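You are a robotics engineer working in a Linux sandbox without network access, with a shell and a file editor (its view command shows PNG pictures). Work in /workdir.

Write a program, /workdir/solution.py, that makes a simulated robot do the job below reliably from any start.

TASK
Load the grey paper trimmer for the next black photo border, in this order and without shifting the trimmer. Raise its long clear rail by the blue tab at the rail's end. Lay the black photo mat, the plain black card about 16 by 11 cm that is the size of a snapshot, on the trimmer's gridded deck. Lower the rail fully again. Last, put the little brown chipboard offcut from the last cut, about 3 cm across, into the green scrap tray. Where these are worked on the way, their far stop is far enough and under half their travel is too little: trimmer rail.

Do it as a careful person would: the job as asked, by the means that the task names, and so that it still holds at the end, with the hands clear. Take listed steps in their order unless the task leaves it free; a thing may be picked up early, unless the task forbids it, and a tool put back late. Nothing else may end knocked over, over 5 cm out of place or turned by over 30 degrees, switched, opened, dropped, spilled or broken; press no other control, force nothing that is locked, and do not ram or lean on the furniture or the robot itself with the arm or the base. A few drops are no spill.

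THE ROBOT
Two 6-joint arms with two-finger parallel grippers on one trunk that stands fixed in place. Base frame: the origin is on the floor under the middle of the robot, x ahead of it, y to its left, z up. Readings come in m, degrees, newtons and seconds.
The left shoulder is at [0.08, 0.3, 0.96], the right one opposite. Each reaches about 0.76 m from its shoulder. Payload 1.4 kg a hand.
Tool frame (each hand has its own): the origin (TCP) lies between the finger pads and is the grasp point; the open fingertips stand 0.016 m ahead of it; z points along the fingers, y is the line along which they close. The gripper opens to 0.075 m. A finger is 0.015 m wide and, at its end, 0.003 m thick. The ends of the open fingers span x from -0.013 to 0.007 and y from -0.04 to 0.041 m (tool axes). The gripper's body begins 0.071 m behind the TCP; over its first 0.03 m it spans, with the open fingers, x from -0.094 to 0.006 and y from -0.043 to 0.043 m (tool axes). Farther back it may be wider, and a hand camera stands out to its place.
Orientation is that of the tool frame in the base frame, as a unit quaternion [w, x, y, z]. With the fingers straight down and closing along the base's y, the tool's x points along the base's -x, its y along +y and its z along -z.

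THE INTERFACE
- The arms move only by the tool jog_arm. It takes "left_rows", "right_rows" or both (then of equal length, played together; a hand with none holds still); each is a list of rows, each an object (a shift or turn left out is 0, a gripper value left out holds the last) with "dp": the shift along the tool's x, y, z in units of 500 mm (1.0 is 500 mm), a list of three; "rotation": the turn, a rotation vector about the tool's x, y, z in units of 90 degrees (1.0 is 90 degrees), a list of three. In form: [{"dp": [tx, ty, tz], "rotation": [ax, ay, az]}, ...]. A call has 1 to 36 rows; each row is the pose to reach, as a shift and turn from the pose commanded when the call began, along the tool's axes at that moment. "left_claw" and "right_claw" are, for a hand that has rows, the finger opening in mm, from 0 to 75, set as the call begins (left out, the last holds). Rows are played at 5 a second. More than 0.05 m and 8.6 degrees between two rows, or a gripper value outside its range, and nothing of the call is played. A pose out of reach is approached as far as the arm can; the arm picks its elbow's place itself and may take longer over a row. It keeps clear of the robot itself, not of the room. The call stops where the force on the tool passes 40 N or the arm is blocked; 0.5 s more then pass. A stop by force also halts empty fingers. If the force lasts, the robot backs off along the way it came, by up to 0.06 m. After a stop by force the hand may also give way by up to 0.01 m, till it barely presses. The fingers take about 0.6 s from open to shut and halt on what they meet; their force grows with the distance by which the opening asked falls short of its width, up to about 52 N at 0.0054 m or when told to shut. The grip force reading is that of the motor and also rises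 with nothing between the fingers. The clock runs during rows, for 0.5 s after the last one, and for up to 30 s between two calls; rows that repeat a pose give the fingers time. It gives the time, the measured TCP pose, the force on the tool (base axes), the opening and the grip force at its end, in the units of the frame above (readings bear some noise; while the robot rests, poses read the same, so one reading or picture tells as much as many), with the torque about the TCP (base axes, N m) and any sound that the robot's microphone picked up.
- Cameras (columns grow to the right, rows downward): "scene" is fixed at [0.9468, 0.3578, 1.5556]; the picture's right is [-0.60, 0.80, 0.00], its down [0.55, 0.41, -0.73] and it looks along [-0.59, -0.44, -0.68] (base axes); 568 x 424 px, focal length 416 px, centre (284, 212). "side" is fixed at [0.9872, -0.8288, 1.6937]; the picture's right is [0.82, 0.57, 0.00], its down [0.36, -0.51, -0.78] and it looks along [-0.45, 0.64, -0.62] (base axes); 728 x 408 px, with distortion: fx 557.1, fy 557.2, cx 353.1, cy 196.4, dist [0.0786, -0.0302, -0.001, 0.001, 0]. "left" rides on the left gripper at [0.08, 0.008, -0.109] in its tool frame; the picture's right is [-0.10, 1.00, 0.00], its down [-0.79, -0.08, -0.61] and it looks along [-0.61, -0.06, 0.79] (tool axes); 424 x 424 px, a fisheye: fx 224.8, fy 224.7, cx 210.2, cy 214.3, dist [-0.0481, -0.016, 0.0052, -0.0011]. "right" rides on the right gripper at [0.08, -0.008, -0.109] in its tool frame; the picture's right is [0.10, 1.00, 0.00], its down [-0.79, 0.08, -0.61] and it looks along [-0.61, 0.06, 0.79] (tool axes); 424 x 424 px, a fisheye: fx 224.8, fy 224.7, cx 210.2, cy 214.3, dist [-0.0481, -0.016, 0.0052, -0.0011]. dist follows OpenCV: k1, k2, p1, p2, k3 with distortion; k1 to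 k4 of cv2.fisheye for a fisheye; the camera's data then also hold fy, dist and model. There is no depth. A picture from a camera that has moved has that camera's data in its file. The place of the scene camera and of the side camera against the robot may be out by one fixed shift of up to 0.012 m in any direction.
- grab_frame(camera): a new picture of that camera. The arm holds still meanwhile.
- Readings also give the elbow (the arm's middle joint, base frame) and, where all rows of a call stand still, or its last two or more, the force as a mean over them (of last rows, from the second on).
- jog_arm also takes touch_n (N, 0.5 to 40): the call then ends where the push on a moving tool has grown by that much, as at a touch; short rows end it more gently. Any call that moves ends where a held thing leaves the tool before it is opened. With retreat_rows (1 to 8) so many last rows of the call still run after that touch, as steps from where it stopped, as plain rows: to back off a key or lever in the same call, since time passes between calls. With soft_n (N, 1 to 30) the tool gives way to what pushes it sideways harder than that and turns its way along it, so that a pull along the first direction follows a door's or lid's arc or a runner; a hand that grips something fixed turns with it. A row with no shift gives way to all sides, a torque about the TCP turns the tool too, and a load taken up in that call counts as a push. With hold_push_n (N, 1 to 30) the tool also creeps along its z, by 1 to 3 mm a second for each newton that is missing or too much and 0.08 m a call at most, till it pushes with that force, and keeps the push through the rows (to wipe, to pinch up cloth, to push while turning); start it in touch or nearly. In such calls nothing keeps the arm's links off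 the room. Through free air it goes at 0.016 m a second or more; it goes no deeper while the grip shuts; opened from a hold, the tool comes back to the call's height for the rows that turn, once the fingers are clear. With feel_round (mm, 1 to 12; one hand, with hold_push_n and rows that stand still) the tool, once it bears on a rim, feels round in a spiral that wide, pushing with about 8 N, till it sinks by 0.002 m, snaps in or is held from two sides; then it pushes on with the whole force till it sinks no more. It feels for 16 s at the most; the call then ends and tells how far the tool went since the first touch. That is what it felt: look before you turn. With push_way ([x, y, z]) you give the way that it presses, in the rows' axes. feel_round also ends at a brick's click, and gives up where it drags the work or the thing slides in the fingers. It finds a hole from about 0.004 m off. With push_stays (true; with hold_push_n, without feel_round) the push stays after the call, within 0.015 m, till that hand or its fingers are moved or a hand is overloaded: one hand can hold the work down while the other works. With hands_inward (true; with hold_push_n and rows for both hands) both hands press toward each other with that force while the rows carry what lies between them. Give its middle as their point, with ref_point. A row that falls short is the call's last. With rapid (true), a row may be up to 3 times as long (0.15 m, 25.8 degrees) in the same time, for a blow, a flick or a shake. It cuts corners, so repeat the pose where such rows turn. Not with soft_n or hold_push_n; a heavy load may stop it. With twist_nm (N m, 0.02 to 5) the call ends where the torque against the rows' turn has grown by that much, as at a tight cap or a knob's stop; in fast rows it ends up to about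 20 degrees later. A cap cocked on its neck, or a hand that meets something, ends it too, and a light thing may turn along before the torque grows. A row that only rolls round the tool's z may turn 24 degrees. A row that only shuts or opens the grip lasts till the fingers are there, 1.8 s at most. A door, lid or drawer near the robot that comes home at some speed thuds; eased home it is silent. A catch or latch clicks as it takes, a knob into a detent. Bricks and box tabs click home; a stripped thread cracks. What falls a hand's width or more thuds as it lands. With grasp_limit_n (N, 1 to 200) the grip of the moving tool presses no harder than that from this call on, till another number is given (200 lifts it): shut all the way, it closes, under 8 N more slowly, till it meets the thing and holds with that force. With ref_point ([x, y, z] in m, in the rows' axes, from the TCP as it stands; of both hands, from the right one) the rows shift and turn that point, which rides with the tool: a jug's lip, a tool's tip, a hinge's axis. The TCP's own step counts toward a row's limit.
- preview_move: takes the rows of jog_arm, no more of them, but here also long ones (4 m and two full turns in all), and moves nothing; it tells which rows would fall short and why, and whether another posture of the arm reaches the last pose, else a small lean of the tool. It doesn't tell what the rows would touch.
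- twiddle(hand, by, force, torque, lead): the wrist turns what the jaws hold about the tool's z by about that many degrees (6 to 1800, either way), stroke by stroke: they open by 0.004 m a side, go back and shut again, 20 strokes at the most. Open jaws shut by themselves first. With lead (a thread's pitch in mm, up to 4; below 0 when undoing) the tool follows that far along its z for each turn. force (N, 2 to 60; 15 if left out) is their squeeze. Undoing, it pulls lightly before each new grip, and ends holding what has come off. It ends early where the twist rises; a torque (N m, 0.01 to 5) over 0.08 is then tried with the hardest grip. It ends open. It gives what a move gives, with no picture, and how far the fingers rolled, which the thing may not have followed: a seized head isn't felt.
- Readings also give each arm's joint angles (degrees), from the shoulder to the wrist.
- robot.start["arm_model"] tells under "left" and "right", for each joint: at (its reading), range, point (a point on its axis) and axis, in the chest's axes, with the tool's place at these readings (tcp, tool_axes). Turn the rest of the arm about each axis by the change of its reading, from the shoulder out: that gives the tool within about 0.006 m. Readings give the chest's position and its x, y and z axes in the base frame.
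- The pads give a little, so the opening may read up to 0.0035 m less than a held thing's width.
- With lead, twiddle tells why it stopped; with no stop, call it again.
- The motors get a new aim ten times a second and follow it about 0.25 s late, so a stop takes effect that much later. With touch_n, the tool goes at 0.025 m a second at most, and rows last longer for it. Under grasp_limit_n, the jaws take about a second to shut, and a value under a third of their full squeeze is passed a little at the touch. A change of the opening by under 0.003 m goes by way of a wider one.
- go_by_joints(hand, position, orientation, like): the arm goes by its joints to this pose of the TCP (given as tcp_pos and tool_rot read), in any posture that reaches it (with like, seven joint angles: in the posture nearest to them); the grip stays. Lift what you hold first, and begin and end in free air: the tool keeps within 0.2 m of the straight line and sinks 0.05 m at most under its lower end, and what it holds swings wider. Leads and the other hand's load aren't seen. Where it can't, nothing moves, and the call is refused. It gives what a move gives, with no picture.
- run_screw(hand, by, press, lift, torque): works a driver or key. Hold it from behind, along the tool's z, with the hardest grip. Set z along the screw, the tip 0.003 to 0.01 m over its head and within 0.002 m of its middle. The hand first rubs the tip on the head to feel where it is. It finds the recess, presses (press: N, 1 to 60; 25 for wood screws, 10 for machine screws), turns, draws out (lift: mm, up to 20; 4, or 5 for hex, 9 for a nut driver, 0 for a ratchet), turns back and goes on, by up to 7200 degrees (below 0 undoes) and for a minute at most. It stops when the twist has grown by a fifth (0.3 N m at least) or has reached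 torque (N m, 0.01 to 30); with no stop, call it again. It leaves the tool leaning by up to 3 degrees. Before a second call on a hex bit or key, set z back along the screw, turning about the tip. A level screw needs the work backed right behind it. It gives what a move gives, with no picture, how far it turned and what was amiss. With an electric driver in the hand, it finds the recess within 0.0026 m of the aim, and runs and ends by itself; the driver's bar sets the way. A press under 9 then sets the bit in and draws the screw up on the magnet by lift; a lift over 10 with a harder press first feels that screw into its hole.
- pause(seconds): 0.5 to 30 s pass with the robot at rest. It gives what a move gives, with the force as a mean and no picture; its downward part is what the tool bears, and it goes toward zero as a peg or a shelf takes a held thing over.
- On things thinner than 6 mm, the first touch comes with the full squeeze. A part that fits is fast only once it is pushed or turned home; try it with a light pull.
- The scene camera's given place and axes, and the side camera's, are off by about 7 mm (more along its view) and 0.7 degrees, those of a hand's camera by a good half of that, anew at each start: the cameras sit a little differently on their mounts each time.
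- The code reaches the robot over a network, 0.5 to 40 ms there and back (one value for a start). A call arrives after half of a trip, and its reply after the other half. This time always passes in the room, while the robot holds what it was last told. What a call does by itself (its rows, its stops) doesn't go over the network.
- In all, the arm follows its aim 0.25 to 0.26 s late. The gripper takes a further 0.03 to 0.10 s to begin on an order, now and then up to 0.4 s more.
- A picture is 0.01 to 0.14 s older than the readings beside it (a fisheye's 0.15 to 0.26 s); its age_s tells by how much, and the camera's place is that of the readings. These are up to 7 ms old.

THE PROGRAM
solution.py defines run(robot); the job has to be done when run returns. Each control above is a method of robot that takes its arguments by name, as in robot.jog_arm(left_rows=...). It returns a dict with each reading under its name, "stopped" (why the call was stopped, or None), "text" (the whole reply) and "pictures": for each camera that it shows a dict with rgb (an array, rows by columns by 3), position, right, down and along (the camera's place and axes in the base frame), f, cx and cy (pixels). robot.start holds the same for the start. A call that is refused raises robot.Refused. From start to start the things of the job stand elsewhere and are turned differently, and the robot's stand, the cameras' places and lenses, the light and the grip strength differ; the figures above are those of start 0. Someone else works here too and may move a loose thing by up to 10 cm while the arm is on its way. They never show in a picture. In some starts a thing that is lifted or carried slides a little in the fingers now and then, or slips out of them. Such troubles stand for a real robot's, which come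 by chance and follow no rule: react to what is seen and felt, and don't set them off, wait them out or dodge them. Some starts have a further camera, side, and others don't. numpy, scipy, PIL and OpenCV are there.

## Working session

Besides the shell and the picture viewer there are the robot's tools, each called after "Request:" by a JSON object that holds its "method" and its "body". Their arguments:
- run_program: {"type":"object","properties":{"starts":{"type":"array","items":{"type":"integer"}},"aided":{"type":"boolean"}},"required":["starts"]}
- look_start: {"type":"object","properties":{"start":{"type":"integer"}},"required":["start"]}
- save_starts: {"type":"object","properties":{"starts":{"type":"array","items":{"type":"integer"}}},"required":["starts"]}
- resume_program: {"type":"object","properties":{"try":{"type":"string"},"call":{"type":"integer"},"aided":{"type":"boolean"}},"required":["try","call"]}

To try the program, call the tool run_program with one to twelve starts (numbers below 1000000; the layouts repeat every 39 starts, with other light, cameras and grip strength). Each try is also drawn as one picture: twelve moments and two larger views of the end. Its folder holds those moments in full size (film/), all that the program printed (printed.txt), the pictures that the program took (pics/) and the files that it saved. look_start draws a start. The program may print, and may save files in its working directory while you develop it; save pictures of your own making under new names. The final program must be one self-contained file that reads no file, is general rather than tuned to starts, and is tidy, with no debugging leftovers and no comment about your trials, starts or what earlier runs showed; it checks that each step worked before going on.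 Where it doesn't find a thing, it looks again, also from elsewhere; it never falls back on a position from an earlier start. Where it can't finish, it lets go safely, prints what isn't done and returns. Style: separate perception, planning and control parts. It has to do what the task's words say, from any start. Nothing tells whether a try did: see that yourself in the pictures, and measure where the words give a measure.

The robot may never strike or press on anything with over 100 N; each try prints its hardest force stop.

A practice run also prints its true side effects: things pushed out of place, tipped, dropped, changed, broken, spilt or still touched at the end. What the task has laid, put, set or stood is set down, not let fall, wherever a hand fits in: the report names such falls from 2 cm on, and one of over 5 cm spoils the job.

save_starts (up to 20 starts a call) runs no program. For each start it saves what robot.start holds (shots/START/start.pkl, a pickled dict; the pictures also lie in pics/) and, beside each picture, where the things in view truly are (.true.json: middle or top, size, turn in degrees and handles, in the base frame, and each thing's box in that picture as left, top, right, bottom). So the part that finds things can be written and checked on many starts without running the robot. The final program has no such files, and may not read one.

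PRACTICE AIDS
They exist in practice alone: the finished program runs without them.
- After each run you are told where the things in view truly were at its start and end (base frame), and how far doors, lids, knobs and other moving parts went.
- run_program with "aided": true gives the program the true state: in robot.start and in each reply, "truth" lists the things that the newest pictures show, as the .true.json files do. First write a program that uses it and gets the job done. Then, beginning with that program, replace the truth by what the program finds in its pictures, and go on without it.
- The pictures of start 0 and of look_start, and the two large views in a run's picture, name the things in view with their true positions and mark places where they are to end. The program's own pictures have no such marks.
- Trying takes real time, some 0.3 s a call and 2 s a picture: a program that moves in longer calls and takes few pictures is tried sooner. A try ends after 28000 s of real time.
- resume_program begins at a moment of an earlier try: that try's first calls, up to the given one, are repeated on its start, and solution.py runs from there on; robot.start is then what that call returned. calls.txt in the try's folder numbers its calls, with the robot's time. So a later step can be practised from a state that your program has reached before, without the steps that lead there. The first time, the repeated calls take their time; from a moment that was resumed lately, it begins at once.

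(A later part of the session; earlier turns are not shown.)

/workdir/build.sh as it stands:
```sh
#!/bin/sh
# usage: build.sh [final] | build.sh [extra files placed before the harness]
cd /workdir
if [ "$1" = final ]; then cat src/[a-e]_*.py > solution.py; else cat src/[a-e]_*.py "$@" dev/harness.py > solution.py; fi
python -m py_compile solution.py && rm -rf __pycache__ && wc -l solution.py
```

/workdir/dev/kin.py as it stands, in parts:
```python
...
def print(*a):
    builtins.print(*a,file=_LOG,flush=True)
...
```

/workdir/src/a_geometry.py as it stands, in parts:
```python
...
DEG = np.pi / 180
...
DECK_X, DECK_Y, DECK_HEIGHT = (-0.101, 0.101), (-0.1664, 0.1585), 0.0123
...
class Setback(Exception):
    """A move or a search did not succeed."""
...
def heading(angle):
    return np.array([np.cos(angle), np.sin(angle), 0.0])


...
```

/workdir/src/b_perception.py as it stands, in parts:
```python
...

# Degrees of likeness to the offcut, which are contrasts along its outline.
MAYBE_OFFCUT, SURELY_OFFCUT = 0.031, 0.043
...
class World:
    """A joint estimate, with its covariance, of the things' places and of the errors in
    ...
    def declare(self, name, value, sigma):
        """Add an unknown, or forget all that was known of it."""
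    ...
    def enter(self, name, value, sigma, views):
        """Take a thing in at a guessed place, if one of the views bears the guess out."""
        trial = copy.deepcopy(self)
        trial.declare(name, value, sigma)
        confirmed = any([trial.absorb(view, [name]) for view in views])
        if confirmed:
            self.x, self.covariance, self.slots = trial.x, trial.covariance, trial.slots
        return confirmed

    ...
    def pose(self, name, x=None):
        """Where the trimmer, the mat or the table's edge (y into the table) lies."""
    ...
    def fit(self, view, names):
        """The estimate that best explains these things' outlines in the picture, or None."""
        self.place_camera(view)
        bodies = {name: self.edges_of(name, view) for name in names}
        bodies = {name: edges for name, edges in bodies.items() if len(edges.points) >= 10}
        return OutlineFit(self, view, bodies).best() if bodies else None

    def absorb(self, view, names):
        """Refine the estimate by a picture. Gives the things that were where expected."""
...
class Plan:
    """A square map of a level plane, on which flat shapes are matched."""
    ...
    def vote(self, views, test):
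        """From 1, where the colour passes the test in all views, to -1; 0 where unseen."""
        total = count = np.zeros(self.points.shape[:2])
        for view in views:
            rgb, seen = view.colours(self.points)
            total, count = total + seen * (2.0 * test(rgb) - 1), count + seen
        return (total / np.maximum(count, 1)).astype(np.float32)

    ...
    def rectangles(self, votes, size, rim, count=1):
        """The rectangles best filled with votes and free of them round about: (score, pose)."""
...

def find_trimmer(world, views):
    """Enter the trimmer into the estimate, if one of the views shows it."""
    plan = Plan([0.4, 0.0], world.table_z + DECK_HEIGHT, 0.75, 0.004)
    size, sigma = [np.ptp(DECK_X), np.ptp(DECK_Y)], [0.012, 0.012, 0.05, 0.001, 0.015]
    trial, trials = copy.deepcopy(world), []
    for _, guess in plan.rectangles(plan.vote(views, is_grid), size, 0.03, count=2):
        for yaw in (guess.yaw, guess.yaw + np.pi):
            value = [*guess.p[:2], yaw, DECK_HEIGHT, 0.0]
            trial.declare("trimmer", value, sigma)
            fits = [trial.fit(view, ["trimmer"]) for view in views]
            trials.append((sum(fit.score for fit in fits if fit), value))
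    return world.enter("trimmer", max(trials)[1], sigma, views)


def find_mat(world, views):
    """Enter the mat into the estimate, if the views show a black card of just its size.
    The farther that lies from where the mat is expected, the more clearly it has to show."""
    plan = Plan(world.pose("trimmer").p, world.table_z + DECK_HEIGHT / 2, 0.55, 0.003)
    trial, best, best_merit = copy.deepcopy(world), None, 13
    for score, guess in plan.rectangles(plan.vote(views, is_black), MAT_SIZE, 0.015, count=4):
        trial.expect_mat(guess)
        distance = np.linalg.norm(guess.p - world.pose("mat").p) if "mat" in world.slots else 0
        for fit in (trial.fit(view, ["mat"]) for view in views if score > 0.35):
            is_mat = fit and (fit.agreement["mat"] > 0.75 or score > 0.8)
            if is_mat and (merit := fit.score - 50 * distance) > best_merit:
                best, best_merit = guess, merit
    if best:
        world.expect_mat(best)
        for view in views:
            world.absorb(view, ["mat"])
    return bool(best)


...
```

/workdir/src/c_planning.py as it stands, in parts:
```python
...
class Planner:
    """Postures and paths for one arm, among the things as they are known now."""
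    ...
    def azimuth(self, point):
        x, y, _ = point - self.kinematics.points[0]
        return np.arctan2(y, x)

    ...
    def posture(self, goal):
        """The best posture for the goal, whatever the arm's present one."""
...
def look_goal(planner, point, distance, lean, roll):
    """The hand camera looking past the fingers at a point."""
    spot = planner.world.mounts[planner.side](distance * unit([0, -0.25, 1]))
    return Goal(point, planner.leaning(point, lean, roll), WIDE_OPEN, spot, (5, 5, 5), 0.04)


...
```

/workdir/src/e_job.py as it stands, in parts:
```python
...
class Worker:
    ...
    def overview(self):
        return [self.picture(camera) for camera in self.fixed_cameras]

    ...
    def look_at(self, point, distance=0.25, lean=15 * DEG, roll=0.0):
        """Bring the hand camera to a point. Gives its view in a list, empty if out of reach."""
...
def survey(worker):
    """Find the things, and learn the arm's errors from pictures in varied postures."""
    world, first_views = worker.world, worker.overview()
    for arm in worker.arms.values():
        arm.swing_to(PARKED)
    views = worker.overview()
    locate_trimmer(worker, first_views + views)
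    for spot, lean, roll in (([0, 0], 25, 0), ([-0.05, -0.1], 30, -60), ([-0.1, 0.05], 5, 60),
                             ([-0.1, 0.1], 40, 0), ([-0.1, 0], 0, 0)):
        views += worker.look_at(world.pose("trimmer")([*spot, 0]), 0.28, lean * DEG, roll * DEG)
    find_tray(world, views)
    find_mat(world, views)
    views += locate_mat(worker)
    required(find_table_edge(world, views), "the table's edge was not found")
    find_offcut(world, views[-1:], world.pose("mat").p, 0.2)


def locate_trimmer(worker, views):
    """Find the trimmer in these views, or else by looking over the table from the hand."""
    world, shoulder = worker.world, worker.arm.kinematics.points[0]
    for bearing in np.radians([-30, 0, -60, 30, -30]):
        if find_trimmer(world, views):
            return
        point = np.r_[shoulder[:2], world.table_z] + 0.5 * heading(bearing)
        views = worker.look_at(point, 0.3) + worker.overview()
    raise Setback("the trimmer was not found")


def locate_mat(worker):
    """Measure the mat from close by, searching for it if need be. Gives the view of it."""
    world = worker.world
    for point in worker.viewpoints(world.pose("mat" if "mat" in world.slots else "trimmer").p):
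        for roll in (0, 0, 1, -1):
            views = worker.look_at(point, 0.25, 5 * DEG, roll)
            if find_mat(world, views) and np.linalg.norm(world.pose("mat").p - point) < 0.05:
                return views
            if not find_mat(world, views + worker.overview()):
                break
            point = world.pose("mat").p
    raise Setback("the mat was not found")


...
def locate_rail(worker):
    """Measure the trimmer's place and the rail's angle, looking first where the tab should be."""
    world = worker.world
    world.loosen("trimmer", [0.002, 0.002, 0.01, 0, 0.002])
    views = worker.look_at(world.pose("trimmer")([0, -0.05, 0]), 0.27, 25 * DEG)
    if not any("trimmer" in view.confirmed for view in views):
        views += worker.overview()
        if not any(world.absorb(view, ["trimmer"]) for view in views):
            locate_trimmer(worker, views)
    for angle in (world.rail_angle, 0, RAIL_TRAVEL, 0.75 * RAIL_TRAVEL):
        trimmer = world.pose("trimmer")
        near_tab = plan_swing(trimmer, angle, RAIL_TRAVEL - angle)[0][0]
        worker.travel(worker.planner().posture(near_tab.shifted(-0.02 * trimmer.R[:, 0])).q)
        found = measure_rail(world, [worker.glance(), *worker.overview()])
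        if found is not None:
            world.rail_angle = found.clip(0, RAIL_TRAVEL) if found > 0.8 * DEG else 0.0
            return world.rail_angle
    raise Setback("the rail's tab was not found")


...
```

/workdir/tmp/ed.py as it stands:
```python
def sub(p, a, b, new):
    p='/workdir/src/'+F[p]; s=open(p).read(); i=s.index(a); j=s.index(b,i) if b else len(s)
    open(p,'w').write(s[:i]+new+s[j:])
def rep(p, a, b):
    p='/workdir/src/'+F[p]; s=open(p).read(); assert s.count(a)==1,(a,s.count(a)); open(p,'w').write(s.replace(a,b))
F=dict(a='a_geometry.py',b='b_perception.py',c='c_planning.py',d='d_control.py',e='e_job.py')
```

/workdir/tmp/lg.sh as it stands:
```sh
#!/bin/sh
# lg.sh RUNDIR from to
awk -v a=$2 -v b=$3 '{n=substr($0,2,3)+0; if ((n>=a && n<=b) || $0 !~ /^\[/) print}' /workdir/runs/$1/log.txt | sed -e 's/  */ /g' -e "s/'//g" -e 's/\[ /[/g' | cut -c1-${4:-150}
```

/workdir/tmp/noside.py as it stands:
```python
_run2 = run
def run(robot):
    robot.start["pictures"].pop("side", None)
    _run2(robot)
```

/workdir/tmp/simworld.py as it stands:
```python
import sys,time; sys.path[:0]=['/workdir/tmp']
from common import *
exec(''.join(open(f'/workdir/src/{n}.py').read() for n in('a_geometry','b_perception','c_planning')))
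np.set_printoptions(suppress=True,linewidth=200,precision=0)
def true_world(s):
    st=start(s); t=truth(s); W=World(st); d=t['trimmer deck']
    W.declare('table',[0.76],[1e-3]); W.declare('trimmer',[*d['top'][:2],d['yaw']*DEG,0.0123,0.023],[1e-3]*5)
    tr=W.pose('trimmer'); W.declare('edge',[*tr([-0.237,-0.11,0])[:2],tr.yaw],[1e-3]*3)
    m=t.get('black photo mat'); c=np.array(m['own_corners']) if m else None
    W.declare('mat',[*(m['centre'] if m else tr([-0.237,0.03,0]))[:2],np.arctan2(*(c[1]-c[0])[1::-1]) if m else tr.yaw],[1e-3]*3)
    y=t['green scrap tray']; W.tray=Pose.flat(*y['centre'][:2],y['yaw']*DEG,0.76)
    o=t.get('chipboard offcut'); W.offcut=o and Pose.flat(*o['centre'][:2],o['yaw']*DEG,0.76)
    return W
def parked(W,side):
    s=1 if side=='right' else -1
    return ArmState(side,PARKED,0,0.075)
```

```bash
cd /workdir/runs; for d in 03[6-8]_* 041_* 046_*; do echo -n "$(grep -c 'absorb left e -> e' $d/log.txt) "; done; echo; cd ../tmp; cat > e1.py <<'EOF'
from ed import *
rep('b','''        """Take a thing in at a guessed place, if one of the views bears the guess out."""
''','''        """Take a thing in at a guessed place, if a view from the hand bears the guess out."""
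''')
rep('b','any([trial.absorb(view, [name]) for view in views])','any([trial.absorb(view, [name]) and view.on_hand for view in views])')
sub('b','def find_trimmer(','def find_mat(','''def guess_trimmer(world, views):
    """The trimmer's x, y and turn that best explain the views. From afar its ends look alike."""
    plan = Plan([0.4, 0.0], world.table_z + DECK_HEIGHT, 0.75, 0.004)
    size, trial, trials = [np.ptp(DECK_X), np.ptp(DECK_Y)], copy.deepcopy(world), []
    for _, guess in plan.rectangles(plan.vote(views, is_grid), size, 0.03, count=3):
        for place in ([*guess.p[:2], guess.yaw], [*guess.p[:2], guess.yaw + np.pi]):
            trial.declare("trimmer", [*place, DECK_HEIGHT, 0], TRIMMER_DOUBT)
            fits = [trial.fit(view, ["trimmer"]) for view in views]
            trials.append((sum(fit.score for fit in fits if fit), place))
    return max(trials)[1]


def find_trimmer(world, views):
    """Enter the trimmer into the estimate, if the views show it."""
    place = guess_trimmer(world, views)
    return world.enter("trimmer", [*place, DECK_HEIGHT, 0], TRIMMER_DOUBT, views)


''')
rep('b','''# Degrees of likeness''','''# The spread of a first guess at the trimmer's x, y, turn, height and tilt.
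TRIMMER_DOUBT = (0.012, 0.012, 0.05, 0.001, 0.015)

# Degrees of likeness''')
rep('e','''    world, first_views = worker.world, worker.overview()
''','''    world = worker.world = World(worker.robot.start)
    first_views = worker.overview()
''')
rep('e','''    locate_trimmer(worker, first_views + views)
    for spot, lean, roll in (([0, 0], 25, 0), ([-0.05, -0.1], 30, -60), ([-0.1, 0.05], 5, 60),
                             ([-0.1, 0.1], 40, 0), ([-0.1, 0], 0, 0)):
''','''    views += locate_trimmer(worker, first_views + views)
    for spot, lean, roll in (([-0.05, -0.1], 30, -60), ([-0.1, 0.05], 5, 60),
                             ([-0.1, 0.1], 40, 0), ([-0.1, 0], 0, 0)):
''')
sub('e','def locate_trimmer(','def locate_mat(','''def locate_trimmer(worker, views):
    """Measure the trimmer from close by, searching for it if need be. Gives the view of it."""
    world, shoulder = worker.world, worker.arm.kinematics.points[0]
    for bearing in np.radians([-30, 0, -60, 30, -30]):
        x, y, _ = guess_trimmer(world, views)
        close = worker.look_at(np.array([x, y, world.table_z + DECK_HEIGHT]), 0.28, 25 * DEG)
        if close and find_trimmer(world, views + close):
            return close
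        point = np.r_[shoulder[:2], world.table_z] + 0.5 * heading(bearing)
        views = worker.overview() + worker.look_at(point, 0.3)
    raise Setback("the trimmer was not found")


''')
rep('e','''        if not any(world.absorb(view, ["trimmer"]) for view in views):
            locate_trimmer(worker, views)
''','''        unmoved = any(world.absorb(view, ["trimmer"]) for view in views)
        if not unmoved and not find_trimmer(world, views):
            locate_trimmer(worker, views)
''')
EOF
python e1.py; cd ..; ./build.sh tmp/noside.py
cd tmp; cat > t_look.py <<'EOF'
from simworld import *
for s in (0,1,2,6,8,10,11,15,21):
    W=true_world(s); p=W.pose('trimmer').p.copy()
    for k in ('trimmer','mat','edge'): W.slots.pop(k)
    W.tray=None
    P=Planner(W,'left',parked(W,'right')); o=[]
    for d in (0,0.03,0.06,0.1):
        x=P.posture(look_goal(P,p+d*heading(P.azimuth(p)),0.28,25*DEG,0)); o.append((bool(x.feasible),round(x.cost,1).item()))
    print(s,o)
EOF
python t_look.py
```

```text
4 5 4 5 5 4 5 5 5 5 5 5 6 4 6 6 5 5 5 5 5 5 5 5 5 5 5 5 5 4 5 5 5 5 1 
1927 solution.py
0 [(True, 0.0), (True, 0.3), (True, 1.0), (True, 3.0)]
1 [(True, 0.0), (True, 0.0), (True, 0.0), (True, 0.0)]
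2 [(True, 0.0), (True, 0.0), (True, 0.0), (True, 0.7)]
6 [(True, 0.0), (True, 0.0), (True, 0.0), (True, 0.0)]
8 [(True, 0.0), (True, 0.0), (True, 0.3), (True, 1.4)]
10 [(True, 0.0), (True, 0.0), (True, 0.0), (True, 0.1)]
11 [(True, 0.0), (True, 0.0), (True, 0.1), (True, 0.9)]
15 [(True, 0.0), (True, 0.0), (True, 0.0), (True, 0.0)]
21 [(True, 0.0), (True, 0.0), (True, 0.0), (True, 0.0)]
```

Request:
{"method": "run_program", "body": {"starts": [230,71,240,249,255,234], "aided": true}}

```text
start 230: the program ran to its end; ended at 333 s after 119 calls; force stops 0; side effects: none; picture: runs/047_start230/film.png
truly, at the start (base frame, m): trimmer rail middle [0.631, -0.037, 0.774], turned to -0.0 degrees (shut 0.0, open 100.0); black photo mat middle [0.453, 0.198, 0.762], its own corners [[0.358, 0.219, 0.76], [0.467, 0.102, 0.76], [0.547, 0.177, 0.76], [0.438, 0.294, 0.76]], 100% lying open; trimmer deck top [0.599, 0.009, 0.771], turned -45.0 degrees; chipboard offcut middle [0.577, 0.242, 0.761], turned -124.0 degrees; green scrap tray middle [0.598, 0.363, 0.775], turned -40.0 degrees; beach snapshot middle [0.318, 0.361, 0.762], its own corners [[0.227, 0.372, 0.76], [0.342, 0.272, 0.76], [0.409, 0.349, 0.76], [0.294, 0.449, 0.761]], 100% lying open; hills snapshot middle [0.463, 0.463, 0.762], its own corners [[0.375, 0.485, 0.76], [0.476, 0.373, 0.76], [0.552, 0.441, 0.76], [0.45, 0.554, 0.76]], 100% lying open; swing-out ruler middle [0.532, 0.098, 0.768], turned to 0.0 degrees (shut 0.0, open 90.0); rubber brayer middle [0.424, 0.601, 0.772], turned -42.0 degrees; journal card middle [0.548, 0.598, 0.761], its own corners [[0.486, 0.585, 0.76], [0.542, 0.534, 0.76], [0.61, 0.61, 0.76], [0.554, 0.661, 0.76]], 100% lying open; paper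 trimmer middle [0.598, 0.015, 0.77], turned -45.0 degrees; fern card middle [0.756, 0.331, 0.763], its own corners [[0.706, 0.291, 0.76], [0.779, 0.272, 0.763], [0.805, 0.37, 0.762], [0.732, 0.39, 0.76]], 100% lying open; rubber roller middle [0.474, 0.658, 0.776], turned to -0.1 degrees (shut 0.0, open 360.0); narrow black mat middle [0.633, 0.583, 0.761], its own corners [[0.551, 0.516, 0.76], [0.572, 0.497, 0.76], [0.715, 0.65, 0.76], [0.694, 0.67, 0.76]], 100% lying open; width stop middle [0.725, 0.117, 0.779], slid to 0.0 (shut 0.0, open 0.09)
truly, at the end (base frame, m): trimmer rail middle [0.634, -0.039, 0.774], turned to 0.1 degrees (shut 0.0, open 100.0); black photo mat middle [0.598, 0.003, 0.772], its own corners [[0.609, 0.1, 0.773], [0.504, -0.021, 0.769], [0.586, -0.093, 0.77], [0.692, 0.027, 0.774]], 100% lying open; trimmer deck top [0.602, 0.007, 0.771], turned -44.0 degrees; chipboard offcut middle [0.589, 0.363, 0.765], turned -113.0 degrees; green scrap tray middle [0.596, 0.363, 0.775], turned -40.0 degrees; rubber brayer middle [0.424, 0.601, 0.772], turned -42.0 degrees; beach snapshot middle [0.318, 0.361, 0.762], its own corners [[0.227, 0.372, 0.76], [0.342, 0.272, 0.76], [0.409, 0.349, 0.76], [0.294, 0.449, 0.761]], 100% lying open; hills snapshot middle [0.463, 0.463, 0.762], its own corners [[0.375, 0.485, 0.76], [0.476, 0.373, 0.76], [0.552, 0.441, 0.76], [0.45, 0.554, 0.76]], 100% lying open; rubber roller middle [0.474, 0.658, 0.776], turned to -0.1 degrees (shut 0.0, open 360.0)
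truly, parts that move: trimmer rail turns from 0 (shut) to 100 (open) degrees: -0 at the start, -0 to 100 on the way, 0.1 at the end; swing-out ruler turns from 0 (shut) to 90 (open) degrees: 0 at the start, 0 to 0 on the way, 0 at the end; rubber roller turns from 0 (shut) to 360 (open) degrees: -0.1 at the start, -0.1 to -0.1 on the way, -0.1 at the end; width stop slides from 0 (shut) to 90 (open) mm: 0 at the start, 0 to 0 on the way, 0 at the end

start 71: the program ran to its end; ended at 323 s after 118 calls; force stops 0; side effects: none; picture: runs/047_start71/film.png
truly, at the start (base frame, m): trimmer rail middle [0.56, -0.108, 0.774], turned to -0.0 degrees (shut 0.0, open 100.0); black photo mat middle [0.382, 0.127, 0.762], its own corners [[0.287, 0.148, 0.76], [0.396, 0.031, 0.76], [0.477, 0.106, 0.76], [0.368, 0.223, 0.76]], 100% lying open; trimmer deck top [0.528, -0.061, 0.771], turned -45.0 degrees; chipboard offcut middle [0.483, 0.17, 0.761], turned -113.0 degrees; green scrap tray middle [0.511, 0.291, 0.775], turned -148.0 degrees; hills snapshot middle [0.392, 0.392, 0.762], its own corners [[0.304, 0.415, 0.76], [0.405, 0.302, 0.76], [0.481, 0.37, 0.76], [0.38, 0.483, 0.76]], 100% lying open; beach snapshot middle [0.247, 0.29, 0.762], its own corners [[0.157, 0.301, 0.76], [0.271, 0.202, 0.76], [0.338, 0.279, 0.76], [0.224, 0.378, 0.761]], 100% lying open; rubber brayer middle [0.353, 0.531, 0.772], turned -42.0 degrees; journal card middle [0.477, 0.527, 0.761], its own corners [[0.415, 0.515, 0.76], [0.471, 0.464, 0.76], [0.54, 0.539, 0.76], [0.483, 0.59, 0.76]], 100% lying open; paper trimmer middle [0.528, -0.055, 0.77], turned -45.0 degrees; narrow black mat middle [0.562, 0.513, 0.761], its own corners [[0.48, 0.446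, 0.76], [0.501, 0.426, 0.76], [0.644, 0.579, 0.76], [0.623, 0.599, 0.76]], 100% lying open; swing-out ruler middle [0.461, 0.027, 0.768], turned to 0.0 degrees (shut 0.0, open 90.0); rubber roller middle [0.403, 0.587, 0.776], turned to -0.1 degrees (shut 0.0, open 360.0); fern card middle [0.685, 0.26, 0.763], its own corners [[0.635, 0.221, 0.76], [0.708, 0.201, 0.763], [0.735, 0.3, 0.762], [0.662, 0.319, 0.76]], 100% lying open; width stop middle [0.654, 0.046, 0.779], slid to 0.0 (shut 0.0, open 0.09); black feather die-cut middle [0.758, 0.263, 0.763], turned -25.0 degrees
truly, at the end (base frame, m): trimmer rail middle [0.56, -0.108, 0.774], turned to 0.2 degrees (shut 0.0, open 100.0); black photo mat middle [0.528, -0.06, 0.772], its own corners [[0.541, 0.036, 0.774], [0.434, -0.082, 0.775], [0.515, -0.156, 0.77], [0.623, -0.038, 0.774]], 100% lying open; trimmer deck top [0.528, -0.062, 0.771], turned -45.0 degrees; chipboard offcut middle [0.508, 0.296, 0.765], turned -97.0 degrees; green scrap tray middle [0.511, 0.291, 0.775], turned -147.0 degrees; rubber brayer middle [0.353, 0.531, 0.772], turned -42.0 degrees; rubber roller middle [0.403, 0.587, 0.776], turned to -0.1 degrees (shut 0.0, open 360.0); hills snapshot middle [0.392, 0.392, 0.762], its own corners [[0.304, 0.415, 0.76], [0.405, 0.302, 0.76], [0.481, 0.37, 0.76], [0.38, 0.483, 0.76]], 100% lying open; journal card middle [0.477, 0.527, 0.761], its own corners [[0.415, 0.515, 0.76], [0.471, 0.464, 0.76], [0.54, 0.539, 0.76], [0.483, 0.59, 0.76]], 100% lying open; beach snapshot middle [0.247, 0.29, 0.762], its own corners [[0.157, 0.301, 0.76], [0.271, 0.202, 0.76], [0.338, 0.279, 0.76], [0.224, 0.378, 0.761]], 100% lying open
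truly, parts that move: trimmer rail turns from 0 (shut) to 100 (open) degrees: -0 at the start, -0 to 99.2 on the way, 0.2 at the end; swing-out ruler turns from 0 (shut) to 90 (open) degrees: 0 at the start, 0 to 0 on the way, 0 at the end; rubber roller turns from 0 (shut) to 360 (open) degrees: -0.1 at the start, -0.1 to -0.1 on the way, -0.1 at the end; width stop slides from 0 (shut) to 90 (open) mm: 0 at the start, 0 to 0 on the way, 0 at the end

start 240: the program ran to its end; ended at 1354 s after 583 calls; force stops 0; side effects: beach snapshot mat on the floor; picture: runs/047_start240/film.png
truly, at the start (base frame, m): trimmer rail middle [0.522, 0.37, 0.774], turned to -0.0 degrees (shut 0.0, open 100.0); black photo mat middle [0.23, 0.41, 0.762], its own corners [[0.148, 0.358, 0.76], [0.308, 0.352, 0.76], [0.312, 0.462, 0.76], [0.152, 0.468, 0.76]], 100% lying open; trimmer deck top [0.467, 0.38, 0.771], turned 0.0 degrees; chipboard offcut middle [0.146, 0.483, 0.761], turned 60.0 degrees; green scrap tray middle [0.202, 0.605, 0.775], turned -68.0 degrees; swing-out ruler middle [0.357, 0.395, 0.768], turned to 0.0 degrees (shut 0.0, open 90.0); paper trimmer middle [0.462, 0.384, 0.77], turned 0.0 degrees; width stop middle [0.48, 0.545, 0.779], slid to 0.0 (shut 0.0, open 0.09); beach snapshot middle [0.02, 0.43, 0.762], its own corners [[-0.052, 0.374, 0.76], [0.099, 0.384, 0.76], [0.092, 0.486, 0.76], [-0.059, 0.476, 0.761]], 100% lying open; fern card middle [0.35, 0.718, 0.763], its own corners [[0.343, 0.655, 0.76], [0.409, 0.693, 0.763], [0.358, 0.781, 0.762], [0.292, 0.743, 0.76]], 100% lying open
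truly, at the end (base frame, m): trimmer rail middle [0.523, 0.575, 0.971], turned to 96.9 degrees (shut 0.0, open 100.0); black photo mat middle [0.243, 0.227, 0.002], its own corners [[0.184, 0.15, 0.004], [0.193, 0.31, 0.006], [0.303, 0.303, 0.005], [0.293, 0.144, 0.004]], 100% lying open; trimmer deck top [0.469, 0.381, 0.771], turned 0.0 degrees; chipboard offcut middle [0.146, 0.483, 0.761], turned 60.0 degrees; green scrap tray middle [0.202, 0.605, 0.775], turned -68.0 degrees; swing-out ruler middle [0.359, 0.395, 0.768], turned to -0.0 degrees (shut 0.0, open 90.0); width stop middle [0.481, 0.545, 0.779], slid to 0.0 (shut 0.0, open 0.09); hills snapshot middle [0.05, 0.605, 0.762], its own corners [[-0.028, 0.558, 0.76], [0.123, 0.55, 0.76], [0.128, 0.652, 0.76], [-0.023, 0.66, 0.76]], 100% lying open; fern card middle [0.35, 0.718, 0.763], its own corners [[0.343, 0.655, 0.76], [0.409, 0.693, 0.763], [0.358, 0.781, 0.762], [0.292, 0.743, 0.76]], 100% lying open; beach snapshot middle [0.02, 0.43, 0.762], its own corners [[-0.052, 0.374, 0.76], [0.099, 0.384, 0.76], [0.092, 0.486, 0.76], [-0.059, 0.476, 0.761]], 100% lying open; paper trimmer middle [0.464, 0.384, 0.77], turned 0.0 degrees
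truly, parts that move: trimmer rail turns from 0 (shut) to 100 (open) degrees: -0 at the start, -0 to 100 on the way, 96.9 at the end; swing-out ruler turns from 0 (shut) to 90 (open) degrees: 0 at the start, 0 to 0 on the way, -0 at the end; width stop slides from 0 (shut) to 90 (open) mm: 0 at the start, 0 to 0 on the way, 0 at the end; rubber roller turns from 0 (shut) to 360 (open) degrees: -0.1 at the start, -0.1 to -0.1 on the way, -0.1 at the end
Could not lay the mat on the deck: the mat was not found.
Not done: lay the mat on the deck; lower the rail; put the offcut into the tray

start 249: the program ran to its end; ended at 414 s after 144 calls; force stops 0; side effects: none; picture: runs/047_start249/film.png
truly, at the start (base frame, m): trimmer rail middle [0.472, 0.42, 0.774], turned to -0.0 degrees (shut 0.0, open 100.0); black photo mat middle [0.18, 0.46, 0.762], its own corners [[0.098, 0.408, 0.76], [0.258, 0.402, 0.76], [0.262, 0.512, 0.76], [0.102, 0.518, 0.76]], 100% lying open; trimmer deck top [0.417, 0.43, 0.771], turned 0.0 degrees; chipboard offcut middle [0.034, 0.555, 0.761], turned -35.0 degrees; green scrap tray middle [0.182, 0.654, 0.775], turned 174.0 degrees; fern card middle [0.3, 0.768, 0.763], its own corners [[0.293, 0.705, 0.76], [0.359, 0.743, 0.763], [0.308, 0.831, 0.762], [0.242, 0.793, 0.76]], 100% lying open; hills snapshot middle [0.0, 0.655, 0.762], its own corners [[-0.078, 0.608, 0.76], [0.073, 0.6, 0.76], [0.078, 0.702, 0.76], [-0.073, 0.71, 0.76]], 100% lying open; swing-out ruler middle [0.307, 0.445, 0.768], turned to 0.0 degrees (shut 0.0, open 90.0); width stop middle [0.43, 0.595, 0.779], slid to 0.0 (shut 0.0, open 0.09); black feather die-cut middle [0.35, 0.822, 0.763], turned 20.0 degrees; beach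 snapshot middle [-0.03, 0.48, 0.762], its own corners [[-0.102, 0.424, 0.76], [0.049, 0.434, 0.76], [0.042, 0.536, 0.76], [-0.109, 0.526, 0.761]], 100% lying open; narrow black mat middle [0.035, 0.86, 0.761], its own corners [[0.024, 0.755, 0.76], [0.053, 0.756, 0.76], [0.046, 0.965, 0.76], [0.017, 0.964, 0.76]], 100% lying open; black compass die-cut middle [0.367, 0.852, 0.763], turned -3.0 degrees; journal card middle [-0.035, 0.81, 0.761], its own corners [[-0.071, 0.757, 0.76], [0.005, 0.761, 0.76], [0.0, 0.863, 0.76], [-0.076, 0.859, 0.76]], 100% lying open; black wheel die-cut middle [0.354, 0.885, 0.763], turned 0.0 degrees; paper trimmer middle [0.412, 0.434, 0.77], turned 0.0 degrees
truly, at the end (base frame, m): trimmer rail middle [0.473, 0.422, 0.774], turned to 0.0 degrees (shut 0.0, open 100.0); black photo mat middle [0.418, 0.386, 0.771], its own corners [[0.486, 0.456, 0.772], [0.329, 0.425, 0.771], [0.351, 0.317, 0.769], [0.507, 0.348, 0.769]], 100% lying open; trimmer deck top [0.418, 0.433, 0.771], turned 0.0 degrees; chipboard offcut middle [0.188, 0.65, 0.765], turned -65.0 degrees; green scrap tray middle [0.182, 0.654, 0.775], turned 175.0 degrees; swing-out ruler middle [0.308, 0.449, 0.768], turned to 0.1 degrees (shut 0.0, open 90.0); width stop middle [0.432, 0.598, 0.779], slid to 0.0 (shut 0.0, open 0.09); paper trimmer middle [0.414, 0.437, 0.77], turned 0.0 degrees; fern card middle [0.3, 0.768, 0.763], its own corners [[0.293, 0.705, 0.76], [0.359, 0.743, 0.763], [0.308, 0.831, 0.762], [0.242, 0.793, 0.76]], 100% lying open; hills snapshot middle [0.0, 0.655, 0.762], its own corners [[-0.078, 0.608, 0.76], [0.073, 0.6, 0.76], [0.078, 0.702, 0.76], [-0.073, 0.71, 0.76]], 100% lying open
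truly, parts that move: trimmer rail turns from 0 (shut) to 100 (open) degrees: -0 at the start, -0 to 100 on the way, 0 at the end; swing-out ruler turns from 0 (shut) to 90 (open) degrees: 0 at the start, 0 to 0.1 on the way, 0.1 at the end; width stop slides from 0 (shut) to 90 (open) mm: 0 at the start, 0 to 0 on the way, 0 at the end; rubber roller turns from 0 (shut) to 360 (open) degrees: -0.1 at the start, -0.1 to -0.1 on the way, -0.1 at the end

start 255: the program ran to its end; ended at 299 s after 117 calls; force stops 0; side effects: none; picture: runs/047_start255/film.png
truly, at the start (base frame, m): trimmer rail middle [0.522, 0.42, 0.774], turned to -0.0 degrees (shut 0.0, open 100.0); black photo mat middle [0.23, 0.46, 0.762], its own corners [[0.148, 0.408, 0.76], [0.308, 0.402, 0.76], [0.312, 0.512, 0.76], [0.152, 0.518, 0.76]], 100% lying open; trimmer deck top [0.467, 0.43, 0.771], turned 0.0 degrees; chipboard offcut middle [0.088, 0.583, 0.761], turned 56.0 degrees; green scrap tray middle [0.253, 0.605, 0.775], turned -126.0 degrees; hills snapshot middle [0.05, 0.655, 0.762], its own corners [[-0.028, 0.608, 0.76], [0.123, 0.6, 0.76], [0.128, 0.702, 0.76], [-0.023, 0.71, 0.76]], 100% lying open; fern card middle [0.35, 0.768, 0.763], its own corners [[0.343, 0.705, 0.76], [0.409, 0.743, 0.763], [0.358, 0.831, 0.762], [0.292, 0.793, 0.76]], 100% lying open; beach snapshot middle [0.02, 0.48, 0.762], its own corners [[-0.052, 0.424, 0.76], [0.099, 0.434, 0.76], [0.092, 0.536, 0.76], [-0.059, 0.526, 0.761]], 100% lying open; swing-out ruler middle [0.357, 0.445, 0.768], turned to 0.0 degrees (shut 0.0, open 90.0); journal card middle [0.015, 0.81, 0.761], its own corners [[-0.021, 0.757, 0.76], [0.055, 0.761, 0.76], [0.05, 0.863, 0.76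], [-0.026, 0.859, 0.76]], 100% lying open; narrow black mat middle [0.085, 0.86, 0.761], its own corners [[0.074, 0.755, 0.76], [0.103, 0.756, 0.76], [0.096, 0.965, 0.76], [0.067, 0.964, 0.76]], 100% lying open; rubber brayer middle [-0.076, 0.725, 0.772], turned 3.0 degrees; width stop middle [0.48, 0.595, 0.779], slid to 0.0 (shut 0.0, open 0.09); black compass die-cut middle [0.417, 0.852, 0.763], turned -3.0 degrees; paper trimmer middle [0.462, 0.434, 0.77], turned 0.0 degrees; black wheel die-cut middle [0.404, 0.885, 0.763], turned 0.0 degrees
truly, at the end (base frame, m): trimmer rail middle [0.522, 0.42, 0.774], turned to 0.1 degrees (shut 0.0, open 100.0); black photo mat middle [0.465, 0.429, 0.772], its own corners [[0.393, 0.363, 0.77], [0.552, 0.386, 0.77], [0.537, 0.494, 0.773], [0.378, 0.472, 0.773]], 100% lying open; trimmer deck top [0.467, 0.43, 0.771], turned 0.0 degrees; chipboard offcut middle [0.247, 0.6, 0.765], turned 24.0 degrees; green scrap tray middle [0.253, 0.605, 0.775], turned -126.0 degrees; swing-out ruler middle [0.357, 0.445, 0.768], turned to 0.0 degrees (shut 0.0, open 90.0); width stop middle [0.48, 0.595, 0.779], slid to 0.0 (shut 0.0, open 0.09); paper trimmer middle [0.463, 0.434, 0.77], turned 0.0 degrees; beach snapshot middle [0.02, 0.48, 0.762], its own corners [[-0.052, 0.424, 0.76], [0.099, 0.434, 0.76], [0.092, 0.536, 0.76], [-0.059, 0.526, 0.761]], 100% lying open; hills snapshot middle [0.05, 0.655, 0.762], its own corners [[-0.028, 0.608, 0.76], [0.124, 0.6, 0.76], [0.129, 0.702, 0.76], [-0.023, 0.71, 0.76]], 100% lying open; fern card middle [0.35, 0.768, 0.763], its own corners [[0.343, 0.705, 0.76], [0.409, 0.743, 0.763], [0.358, 0.831, 0.762], [0.292, 0.793, 0.76]], 100% lying open
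truly, parts that move: trimmer rail turns from 0 (shut) to 100 (open) degrees: -0 at the start, -0 to 99.4 on the way, 0.1 at the end; swing-out ruler turns from 0 (shut) to 90 (open) degrees: 0 at the start, 0 to 0 on the way, 0 at the end; width stop slides from 0 (shut) to 90 (open) mm: 0 at the start, 0 to 0 on the way, 0 at the end; rubber roller turns from 0 (shut) to 360 (open) degrees: -0.1 at the start, -0.1 to -0.1 on the way, -0.1 at the end

start 234: the program ran to its end; ended at 314 s after 119 calls; force stops 0; side effects: none; picture: runs/047_start234/film.png
truly, at the start (base frame, m): trimmer rail middle [0.595, -0.143, 0.774], turned to -0.0 degrees (shut 0.0, open 100.0); black photo mat middle [0.417, 0.092, 0.762], its own corners [[0.323, 0.113, 0.76], [0.432, -0.004, 0.76], [0.512, 0.071, 0.76], [0.403, 0.188, 0.76]], 100% lying open; trimmer deck top [0.563, -0.097, 0.771], turned -45.0 degrees; chipboard offcut middle [0.488, 0.142, 0.761], turned -38.0 degrees; green scrap tray middle [0.563, 0.191, 0.775], turned -51.0 degrees; hills snapshot middle [0.428, 0.357, 0.762], its own corners [[0.339, 0.379, 0.76], [0.441, 0.267, 0.76], [0.516, 0.335, 0.76], [0.415, 0.448, 0.76]], 100% lying open; beach snapshot middle [0.283, 0.255, 0.762], its own corners [[0.192, 0.266, 0.76], [0.307, 0.166, 0.76], [0.374, 0.243, 0.76], [0.259, 0.343, 0.761]], 100% lying open; rubber brayer middle [0.388, 0.495, 0.772], turned -42.0 degrees; journal card middle [0.513, 0.491, 0.761], its own corners [[0.45, 0.479, 0.76], [0.506, 0.428, 0.76], [0.575, 0.504, 0.76], [0.519, 0.555, 0.76]], 100% lying open; rubber roller middle [0.438, 0.552, 0.776], turned to -0.1 degrees (shut 0.0, open 360.0); paper trimmer middle [0.563, -0.091, 0.77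], turned -45.0 degrees; narrow black mat middle [0.597, 0.477, 0.761], its own corners [[0.515, 0.41, 0.76], [0.536, 0.391, 0.76], [0.68, 0.544, 0.76], [0.659, 0.564, 0.76]], 100% lying open; swing-out ruler middle [0.496, -0.008, 0.768], turned to 0.0 degrees (shut 0.0, open 90.0); fern card middle [0.72, 0.225, 0.763], its own corners [[0.671, 0.185, 0.76], [0.744, 0.166, 0.763], [0.77, 0.264, 0.762], [0.697, 0.284, 0.76]], 100% lying open; cream card blank middle [0.569, 0.654, 0.762], its own corners [[0.557, 0.564, 0.76], [0.658, 0.672, 0.76], [0.581, 0.744, 0.76], [0.48, 0.636, 0.76]], 100% lying open; black feather die-cut middle [0.793, 0.228, 0.763], turned -25.0 degrees
truly, at the end (base frame, m): trimmer rail middle [0.596, -0.144, 0.774], turned to 0.2 degrees (shut 0.0, open 100.0); black photo mat middle [0.562, -0.105, 0.772], its own corners [[0.574, -0.008, 0.773], [0.468, -0.127, 0.769], [0.549, -0.201, 0.77], [0.656, -0.082, 0.773]], 100% lying open; trimmer deck top [0.564, -0.098, 0.771], turned -45.0 degrees; chipboard offcut middle [0.558, 0.191, 0.765], turned -30.0 degrees; green scrap tray middle [0.563, 0.191, 0.775], turned -51.0 degrees; rubber brayer middle [0.388, 0.495, 0.772], turned -42.0 degrees; rubber roller middle [0.438, 0.552, 0.776], turned to -0.1 degrees (shut 0.0, open 360.0); hills snapshot middle [0.428, 0.357, 0.762], its own corners [[0.339, 0.379, 0.76], [0.441, 0.267, 0.76], [0.516, 0.335, 0.76], [0.415, 0.448, 0.76]], 100% lying open; journal card middle [0.513, 0.491, 0.761], its own corners [[0.45, 0.479, 0.76], [0.506, 0.428, 0.76], [0.575, 0.504, 0.76], [0.519, 0.555, 0.76]], 100% lying open; beach snapshot middle [0.283, 0.255, 0.762], its own corners [[0.192, 0.266, 0.76], [0.307, 0.166, 0.76], [0.374, 0.243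, 0.76], [0.259, 0.343, 0.761]], 100% lying open
truly, parts that move: trimmer rail turns from 0 (shut) to 100 (open) degrees: -0 at the start, -0 to 99 on the way, 0.2 at the end; rubber roller turns from 0 (shut) to 360 (open) degrees: -0.1 at the start, -0.1 to -0.1 on the way, -0.1 at the end; swing-out ruler turns from 0 (shut) to 90 (open) degrees: 0 at the start, 0 to 0 on the way, 0 at the end; width stop slides from 0 (shut) to 90 (open) mm: 0 at the start, 0 to 0 on the way, 0 at the end
```

```bash
cd /workdir; tmp/lg.sh 047_start240 4 85 175 | grep -v "absorb left [me] \|absorb scene"
```

```text
[5 8] survey>locate_trimmer>look_at>travel l tip [352.1 339. 875.3] miss [-2.2 -0.8 -0.2] F [0.8, 1.2, 1.7] w 74.9 0.1 
[6 8] absorb left tmef -> f 
[6 8] absorb left t -> t [-20.5 1.4 10.4]
[6 8] find_trimmer => True 3.6s
[7 15] survey>look_at>travel l tip [-134.6 -121.4 116.6] miss [-0.5 -0.6 1.4] F [1.9, 0.7, 1.7] w 74.9 0.1 
[8 15] absorb left tmef -> tf [-0. -0.4 0.6]
[9 20] survey>look_at>travel l tip [-135.6 69.2 139.6] miss [-0. -0.4 -0.6] F [-2.1, -1.3, -0.9] w 74.9 0.0 
[10 20] absorb left tmef -> tf [-0.1 0.8 0.3]
[11 25] survey>look_at>travel l tip [-177.3 37.3 103. ] miss [0.8 -0.4 0.8] F [1.2, 0.6, 0.6] w 74.9 0.0 
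[12 25] absorb left tmef -> [0. 0. 0.]
[13 28] survey>look_at>travel l tip [-135.4 -4.6 141.8] miss [-1.3 0.3 -0.2] F [-4.1, -0.3, -1.7] w 74.9 0.1 
[14 28] absorb left tmef -> tf [0.7 -0.3 0. ]
[14 28] find_tray => True 1.1s
[14 28] find_mat => True 2.3s
[15 34] survey>locate_mat>look_at>travel l tip [-242.4 16.6 103.2] miss [-1.4 0.6 -0.5] F [2.8, 1.3, -0.4] w 74.9 0.0 
[16 34] absorb left tmef -> t [1.7 1.2 0.6]
[16 34] find_mat => True 0.6s
[16 34] find_table_edge => True 6.5s
[16 34] offcut_candidates => ((0.017, P[-216. -92.1] 99)) 0.9s
[17 45] locate_rail>look_at>travel l tip [-78.9 -52.4 109.8] miss [-0.2 -0.8 0.6] F [-0.5, 0.1, -1.8] w 74.9 0.0 
[18 45] absorb left tmef -> tmf [0.8 0.5 -0.9]
[19 51] locate_rail>travel l tip [49.2 -215.7 71.2] miss [0.7 0. 0.1] F [-0.1, -0.6, 2.1] w 74.9 0.0 
[20 51] absorb left tmef -> t [1.4 0.9 9.6]
[21 51] measure_rail => 0.002 0.1s
[22 53] turn_rail>travel l tip [67.9 -214. 68.9] miss [-0.4 0.7 -1. ] F [-3.6, 0.6, 2.7] w 74.9 0.0 
[23 55] turn_rail>grip l tip [68.5 -214.3 68.6] miss [0.2 0.6 -1.3] F [-2.1, 0.8, 2.5] w 28.1 0.0 
[24 58] turn_rail>trace l tip [69.2 -214.5 10.7] miss [0.9 -0.4 0.7] F [-0.8, 0.0, 2.0] w 28.1 0.1 
[25 58] absorb left tmef -> te [0.6 -2.5 -0.2]
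[26 60] turn_rail>approach>trace l tip [67.9 -197.6 10. ] miss [-1.1 -0.1 -0.8] F [0.7, -2.4, -3.6] w 28.1 0.1 
[27 62] turn_rail>approach>trace l tip [68.2 -189.6 9.6] miss [-1.2 -5.7 -2.2] F [1.7, -3.1, -3.7] w 28.1 0.1 
[28 72] turn_rail>trace l tip [61.4 -43.5 305. ] miss [4.8 -295.6 -65.2] F [3.6, 0.9, 0.3] w 28.1 0.1 
[29 79] turn_rail>trace l tip [59.4 245.1 374.6] miss [0.5 -1.1 -1.5] F [-2.2, -3.8, -0.9] w 28.1 0.0 
[30 82] turn_rail>grip l tip [59.7 244.6 374.8] miss [0.8 -1.6 -1.4] F [1.3, 1.3, -0.1] w 56.2 0.1 
[31 85] turn_rail>trace l tip [-14.2 240. 377.2] miss [1.5 0.9 -1.3] F [2.5, 4.4, 0.5] w 56.2 0.0 
[32 90] locate_rail>look_at>travel l tip [-77.5 -51.3 110.4] miss [0.4 -0.7 0.5] F [-0.1, 0.8, 2.1] w 56.2 0.0 
[33 92] locate_rail>look_at>grip l tip [-77.7 -52.1 109.6] miss [0.2 -1.3 -0.4] F [-0.7, 0.9, 2.3] w 74.9 0.1 
[34 92] absorb left tmef -> tmef [-1.5 -1.1 -0.6]
[35 98] locate_rail>travel l tip [-31.5 217.1 381.3] miss [1.5 1.5 -0.7] F [0.6, 0.0, -1.5] w 74.9 0.0 
[36 98] absorb left tmef -> f [-0. -0. 0.]
[37 98] measure_rail => -0.002 0.2s
[38 104] turn_rail>travel l tip [67.6 -214.6 72. ] miss [-0.8 0.3 1.8] F [0.3, -0.6, 2.5] w 74.9 0.0 
[39 106] turn_rail>grip l tip [67.1 -214.7 71. ] miss [-1.3 0.2 0.8] F [-0.5, 1.3, 1.7] w 28.3 0.1 
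[40 109] turn_rail>trace l tip [69.5 -215.1 10.3] miss [1.1 -0.2 0.4] F [-1.5, 0.9, 1.9] w 28.3 0.0 
[41 109] absorb left tmef -> te [-0.5 0.7 -0. ]
[42 111] turn_rail>approach>trace l tip [68. -198.7 8.9] miss [-1. -1.4 -1.5] F [2.0, -2.6, -3.8] w 28.3 0.1 
[43 113] turn_rail>approach>trace l tip [68.6 -190.4 9.4] miss [-0.8 -7.3 -2.5] F [0.8, -4.1, -4.0] w 28.3 0.1 
[44 122] turn_rail>trace l tip [62.4 -47.1 317.2] miss [6.4 -299.3 -53.7] F [-0.1, -1.7, -4.9] w 28.3 0.2 
[45 130] turn_rail>trace l tip [62.5 232.2 404.5] miss [3.5 -14.5 27. ] F [-1.1, -4.6, 2.3] w 28.1 0.0 
[46 131] turn_rail>grip l tip [59.9 241.6 390.4] miss [0.8 -4.9 12.9] F [-0.2, -1.8, 2.3] w 56.4 0.0 
[47 135] turn_rail>trace l tip [-15.2 237.4 376.6] miss [0.6 -0.8 -2.6] F [1.9, 2.9, 2.3] w 56.2 0.1 
[48 140] locate_rail>look_at>travel l tip [-78.7 -50.5 111.1] miss [-0.5 0.3 1.6] F [-1.1, -0.3, 1.7] w 56.2 0.1 
[49 142] locate_rail>look_at>grip l tip [-78.9 -50. 110.6] miss [-0.7 0.9 1.1] F [-0.4, -0.3, 2.0] w 74.9 0.0 
[50 142] TRUE trimmer rail {now: 96.8}
[50 142] TRUE trimmer deck {top: [0.468, 0.381, 0.771], yaw: 0.0}
[50 142] absorb left tmef -> tmef [-1.1 -0.9 -0.3]
[51 148] locate_rail>travel l tip [-32.9 216.9 379.4] miss [0.1 2. -2.3] F [0.1, -0.4, -1.6] w 74.9 0.0 
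[52 148] absorb left tmef -> f [-0. 0. 0.]
[53 148] measure_rail => 1.660 0.2s
[54 154] locate_mat>look_at>travel l tip [-240.4 27.7 103.8] miss [1.1 -0.2 -0.5] F [2.2, 2.2, -0.6] w 74.9 0.1 
[55 154] absorb left tmef -> m [-0.2 0.2 0.4]
[55 154] find_mat => True 0.6s
[55 154] plan_slide_on_deck => None 0.0s
[55 154] plan_pinch => None 0.0s
[55 154] plan_carry => (([0.7 1.1 1.7 1.4 2.4 1.1])..16, G13, (G30, G30, G72, G72, G72), P[0. 0.] 0) 1.0s
[55 154] plan_pinch => ([0.7 1. 1.6 1.5 2.3 1.1], (G24, G24, G24), (G24, G24, G24, G24), P[-450.5 -377.5] 179) 1.7s
[55 154] plan_slide_to_edge => (0.000, [-0.7 0.1 2.4 0.6 1.6 0.9], (G90, G90), P[-210.1 -92.4] -2) 2.3s
[56 160] slide_mat>travel l tip [-237.1 35.7 47.7] miss [-0.8 -0.5 -0.5] F [1.4, 0.1, -1.0] w 74.9 0.2 
[57 160] absorb left tmef -> t [-0.5 -0.6 -0.6]
[58 160] SETBACK the mat has been moved
[60 165] _b>back_off l tip [-238.6 35.9 87.4] miss [-1.3 1.1 0.1] F [-0.7, -0.1, -2.0] w 74.9 0.0 
[61 167] _b>back_off l tip [-238.6 36.7 117.3] miss [-0.1 1.2 -0.2] F [0.5, -1.0, -1.9] w 74.9 0.0 
[62 170] locate_mat>look_at>travel l tip [-241.3 20. 102.4] miss [0.5 -0.4 -1. ] F [-2.9, -0.9, -1.1] w 74.9 0.0 
[63 170] absorb left tmef -> m [0.1 0. 0.1]
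[63 170] find_mat => True 0.5s
[63 170] plan_slide_on_deck => None 0.0s
[63 170] plan_pinch => None 0.0s
[63 170] plan_carry => (([0.7 1.1 1.7 1.4 2.4 1.1])..16, G13, (G30, G30, G72, G72, G72), P[0. 0.] -0) 1.0s
[63 170] plan_pinch => ([0.7 1. 1.6 1.5 2.3 1.1], (G24, G24, G24), (G24, G24, G24, G24), P[-450.3 -379.4] 179) 1.7s
[63 170] plan_slide_to_edge => (0.000, [-0.7 0.1 2.4 0.6 1.6 0.9], (G90, G90), P[-210. -92.5] -2) 2.6s
[64 177] slide_mat>travel l tip [-238.1 37.3 49.9] miss [-0.4 0.7 1.8] F [2.3, 2.1, -0.9] w 74.9 0.0 
[65 177] absorb left tmef -> t [-0. -0.1 -0.1]
[67 184] slide_mat>grip l tip [-238.8 36.7 49.2] miss [-1.1 0.3 1.1] F [1.3, 0.2, -0.2] w 0.0 0.0 
[68 186] slide_mat>trace l tip [-240. 37.4 8.5] miss [-1.3 0.7 8.7] F [-2.0, -2.3, 15.7] w 0.0 0.0 
[69 188] slide_mat>trace l tip [-239.9 37. 8.4] miss [-1.2 0.2 8.6] F [-3.1, -0.8, 15.4] w 0.0 0.1 
[70 188] TRUE black photo mat {centre: [0.23, 0.41, 0.761], top_z: 0.762, yaw: -2, cz: [0, 0, 1, 0]}
[70 188] absorb left tmef -> [0. 0. 0.]
[72 193] slide_mat>trace l tip [-195.1 -83.8 7.8] miss [15.5 9.1 7.6] F [-2.3, 5.0, 14.6] w 0.0 0.2 
[73 194] slide_mat>trace l tip [-211.1 -91.1 46.9] miss [-0.9 1.6 -1.1] F [0.1, 0.4, -3.0] w 0.0 0.1 
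[74 200] locate_mat>look_at>travel l tip [-224.8 -85. 103.1] miss [-0.8 0.5 -0.4] F [-1.6, 2.7, -1.2] w 0.0 0.1 
[75 203] locate_mat>look_at>grip l tip [-224.6 -84.6 103.2] miss [-0.6 1. -0.4] F [0.7, 0.0, -0.6] w 74.9 0.1 
[76 203] TRUE black photo mat {centre: [0.273, 0.287, 0.762], top_z: 0.765, yaw: 4, cz: [-2, -3, 1, 1]}
[76 203] absorb left tmef -> tmf [0.4 -0.7 0.2]
[76 203] find_mat => True 0.6s
[76 203] plan_slide_on_deck => None 0.0s
[76 203] plan_carry => (([0.5 0.7 1.9 1. 2.2 0.8])..17, G13, (G30, G30, G72, G72, G72), P[0. 0.] 0) 1.0s
[76 203] plan_pinch => ([0.6 0.7 1.8 1.2 2.2 0.9], (G43, G43, G43), (G43, G43, G43, G43), P[-447.3 -377.6] 179) 3.3s
[77 209] pinch_mat>grip l tip [-224.3 -85. 104. ] miss [-0.8 1.1 -0.3] F [-0.9, 0.3, -0.1] w 52.0 0.0 
[78 212] pinch_mat>travel l tip [-182.5 -148. 65. ] miss [-0.2 -0.2 -0.3] F [-1.4, 2.1, 0.5] w 52.0 0.1 
[79 212] absorb left tmef -> [0. 0. 0.]
[80 214] pinch_mat>trace l tip [-182.4 -147.6 17.2] miss [-0.5 0.3 -0.1] F [-1.5, 0.6, 1.6] w 52.0 0.0 
[81 214] absorb left tmef -> [0. 0. 0.]
[82 216] pinch_mat>approach>trace l tip [-182.5 -133.1 3.3] miss [-0.5 -0.3 -0.1] F [-0.9, -0.9, 1.7] w 52.0 0.0 
[83 218] pinch_mat>approach>trace l tip [-183.2 -122.6 -5.1] miss [-1.3 0.3 0.8] F [-0.7, -1.0, 1.8] w 52.0 0.1 
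[84 221] pinch_mat>grip l tip [-183.2 -120.8 -7.1] miss [-0.8 2.2 -1. ] F [-0.7, -0.1, 2.3] w 21.3 0.2 
[85 223] pinch_mat>trace l tip [-182.2 -119.8 0.8] miss [-0.4 0.8 0.2] F [2.2, -3.0, -0.9] w 14.8 0.1 
```

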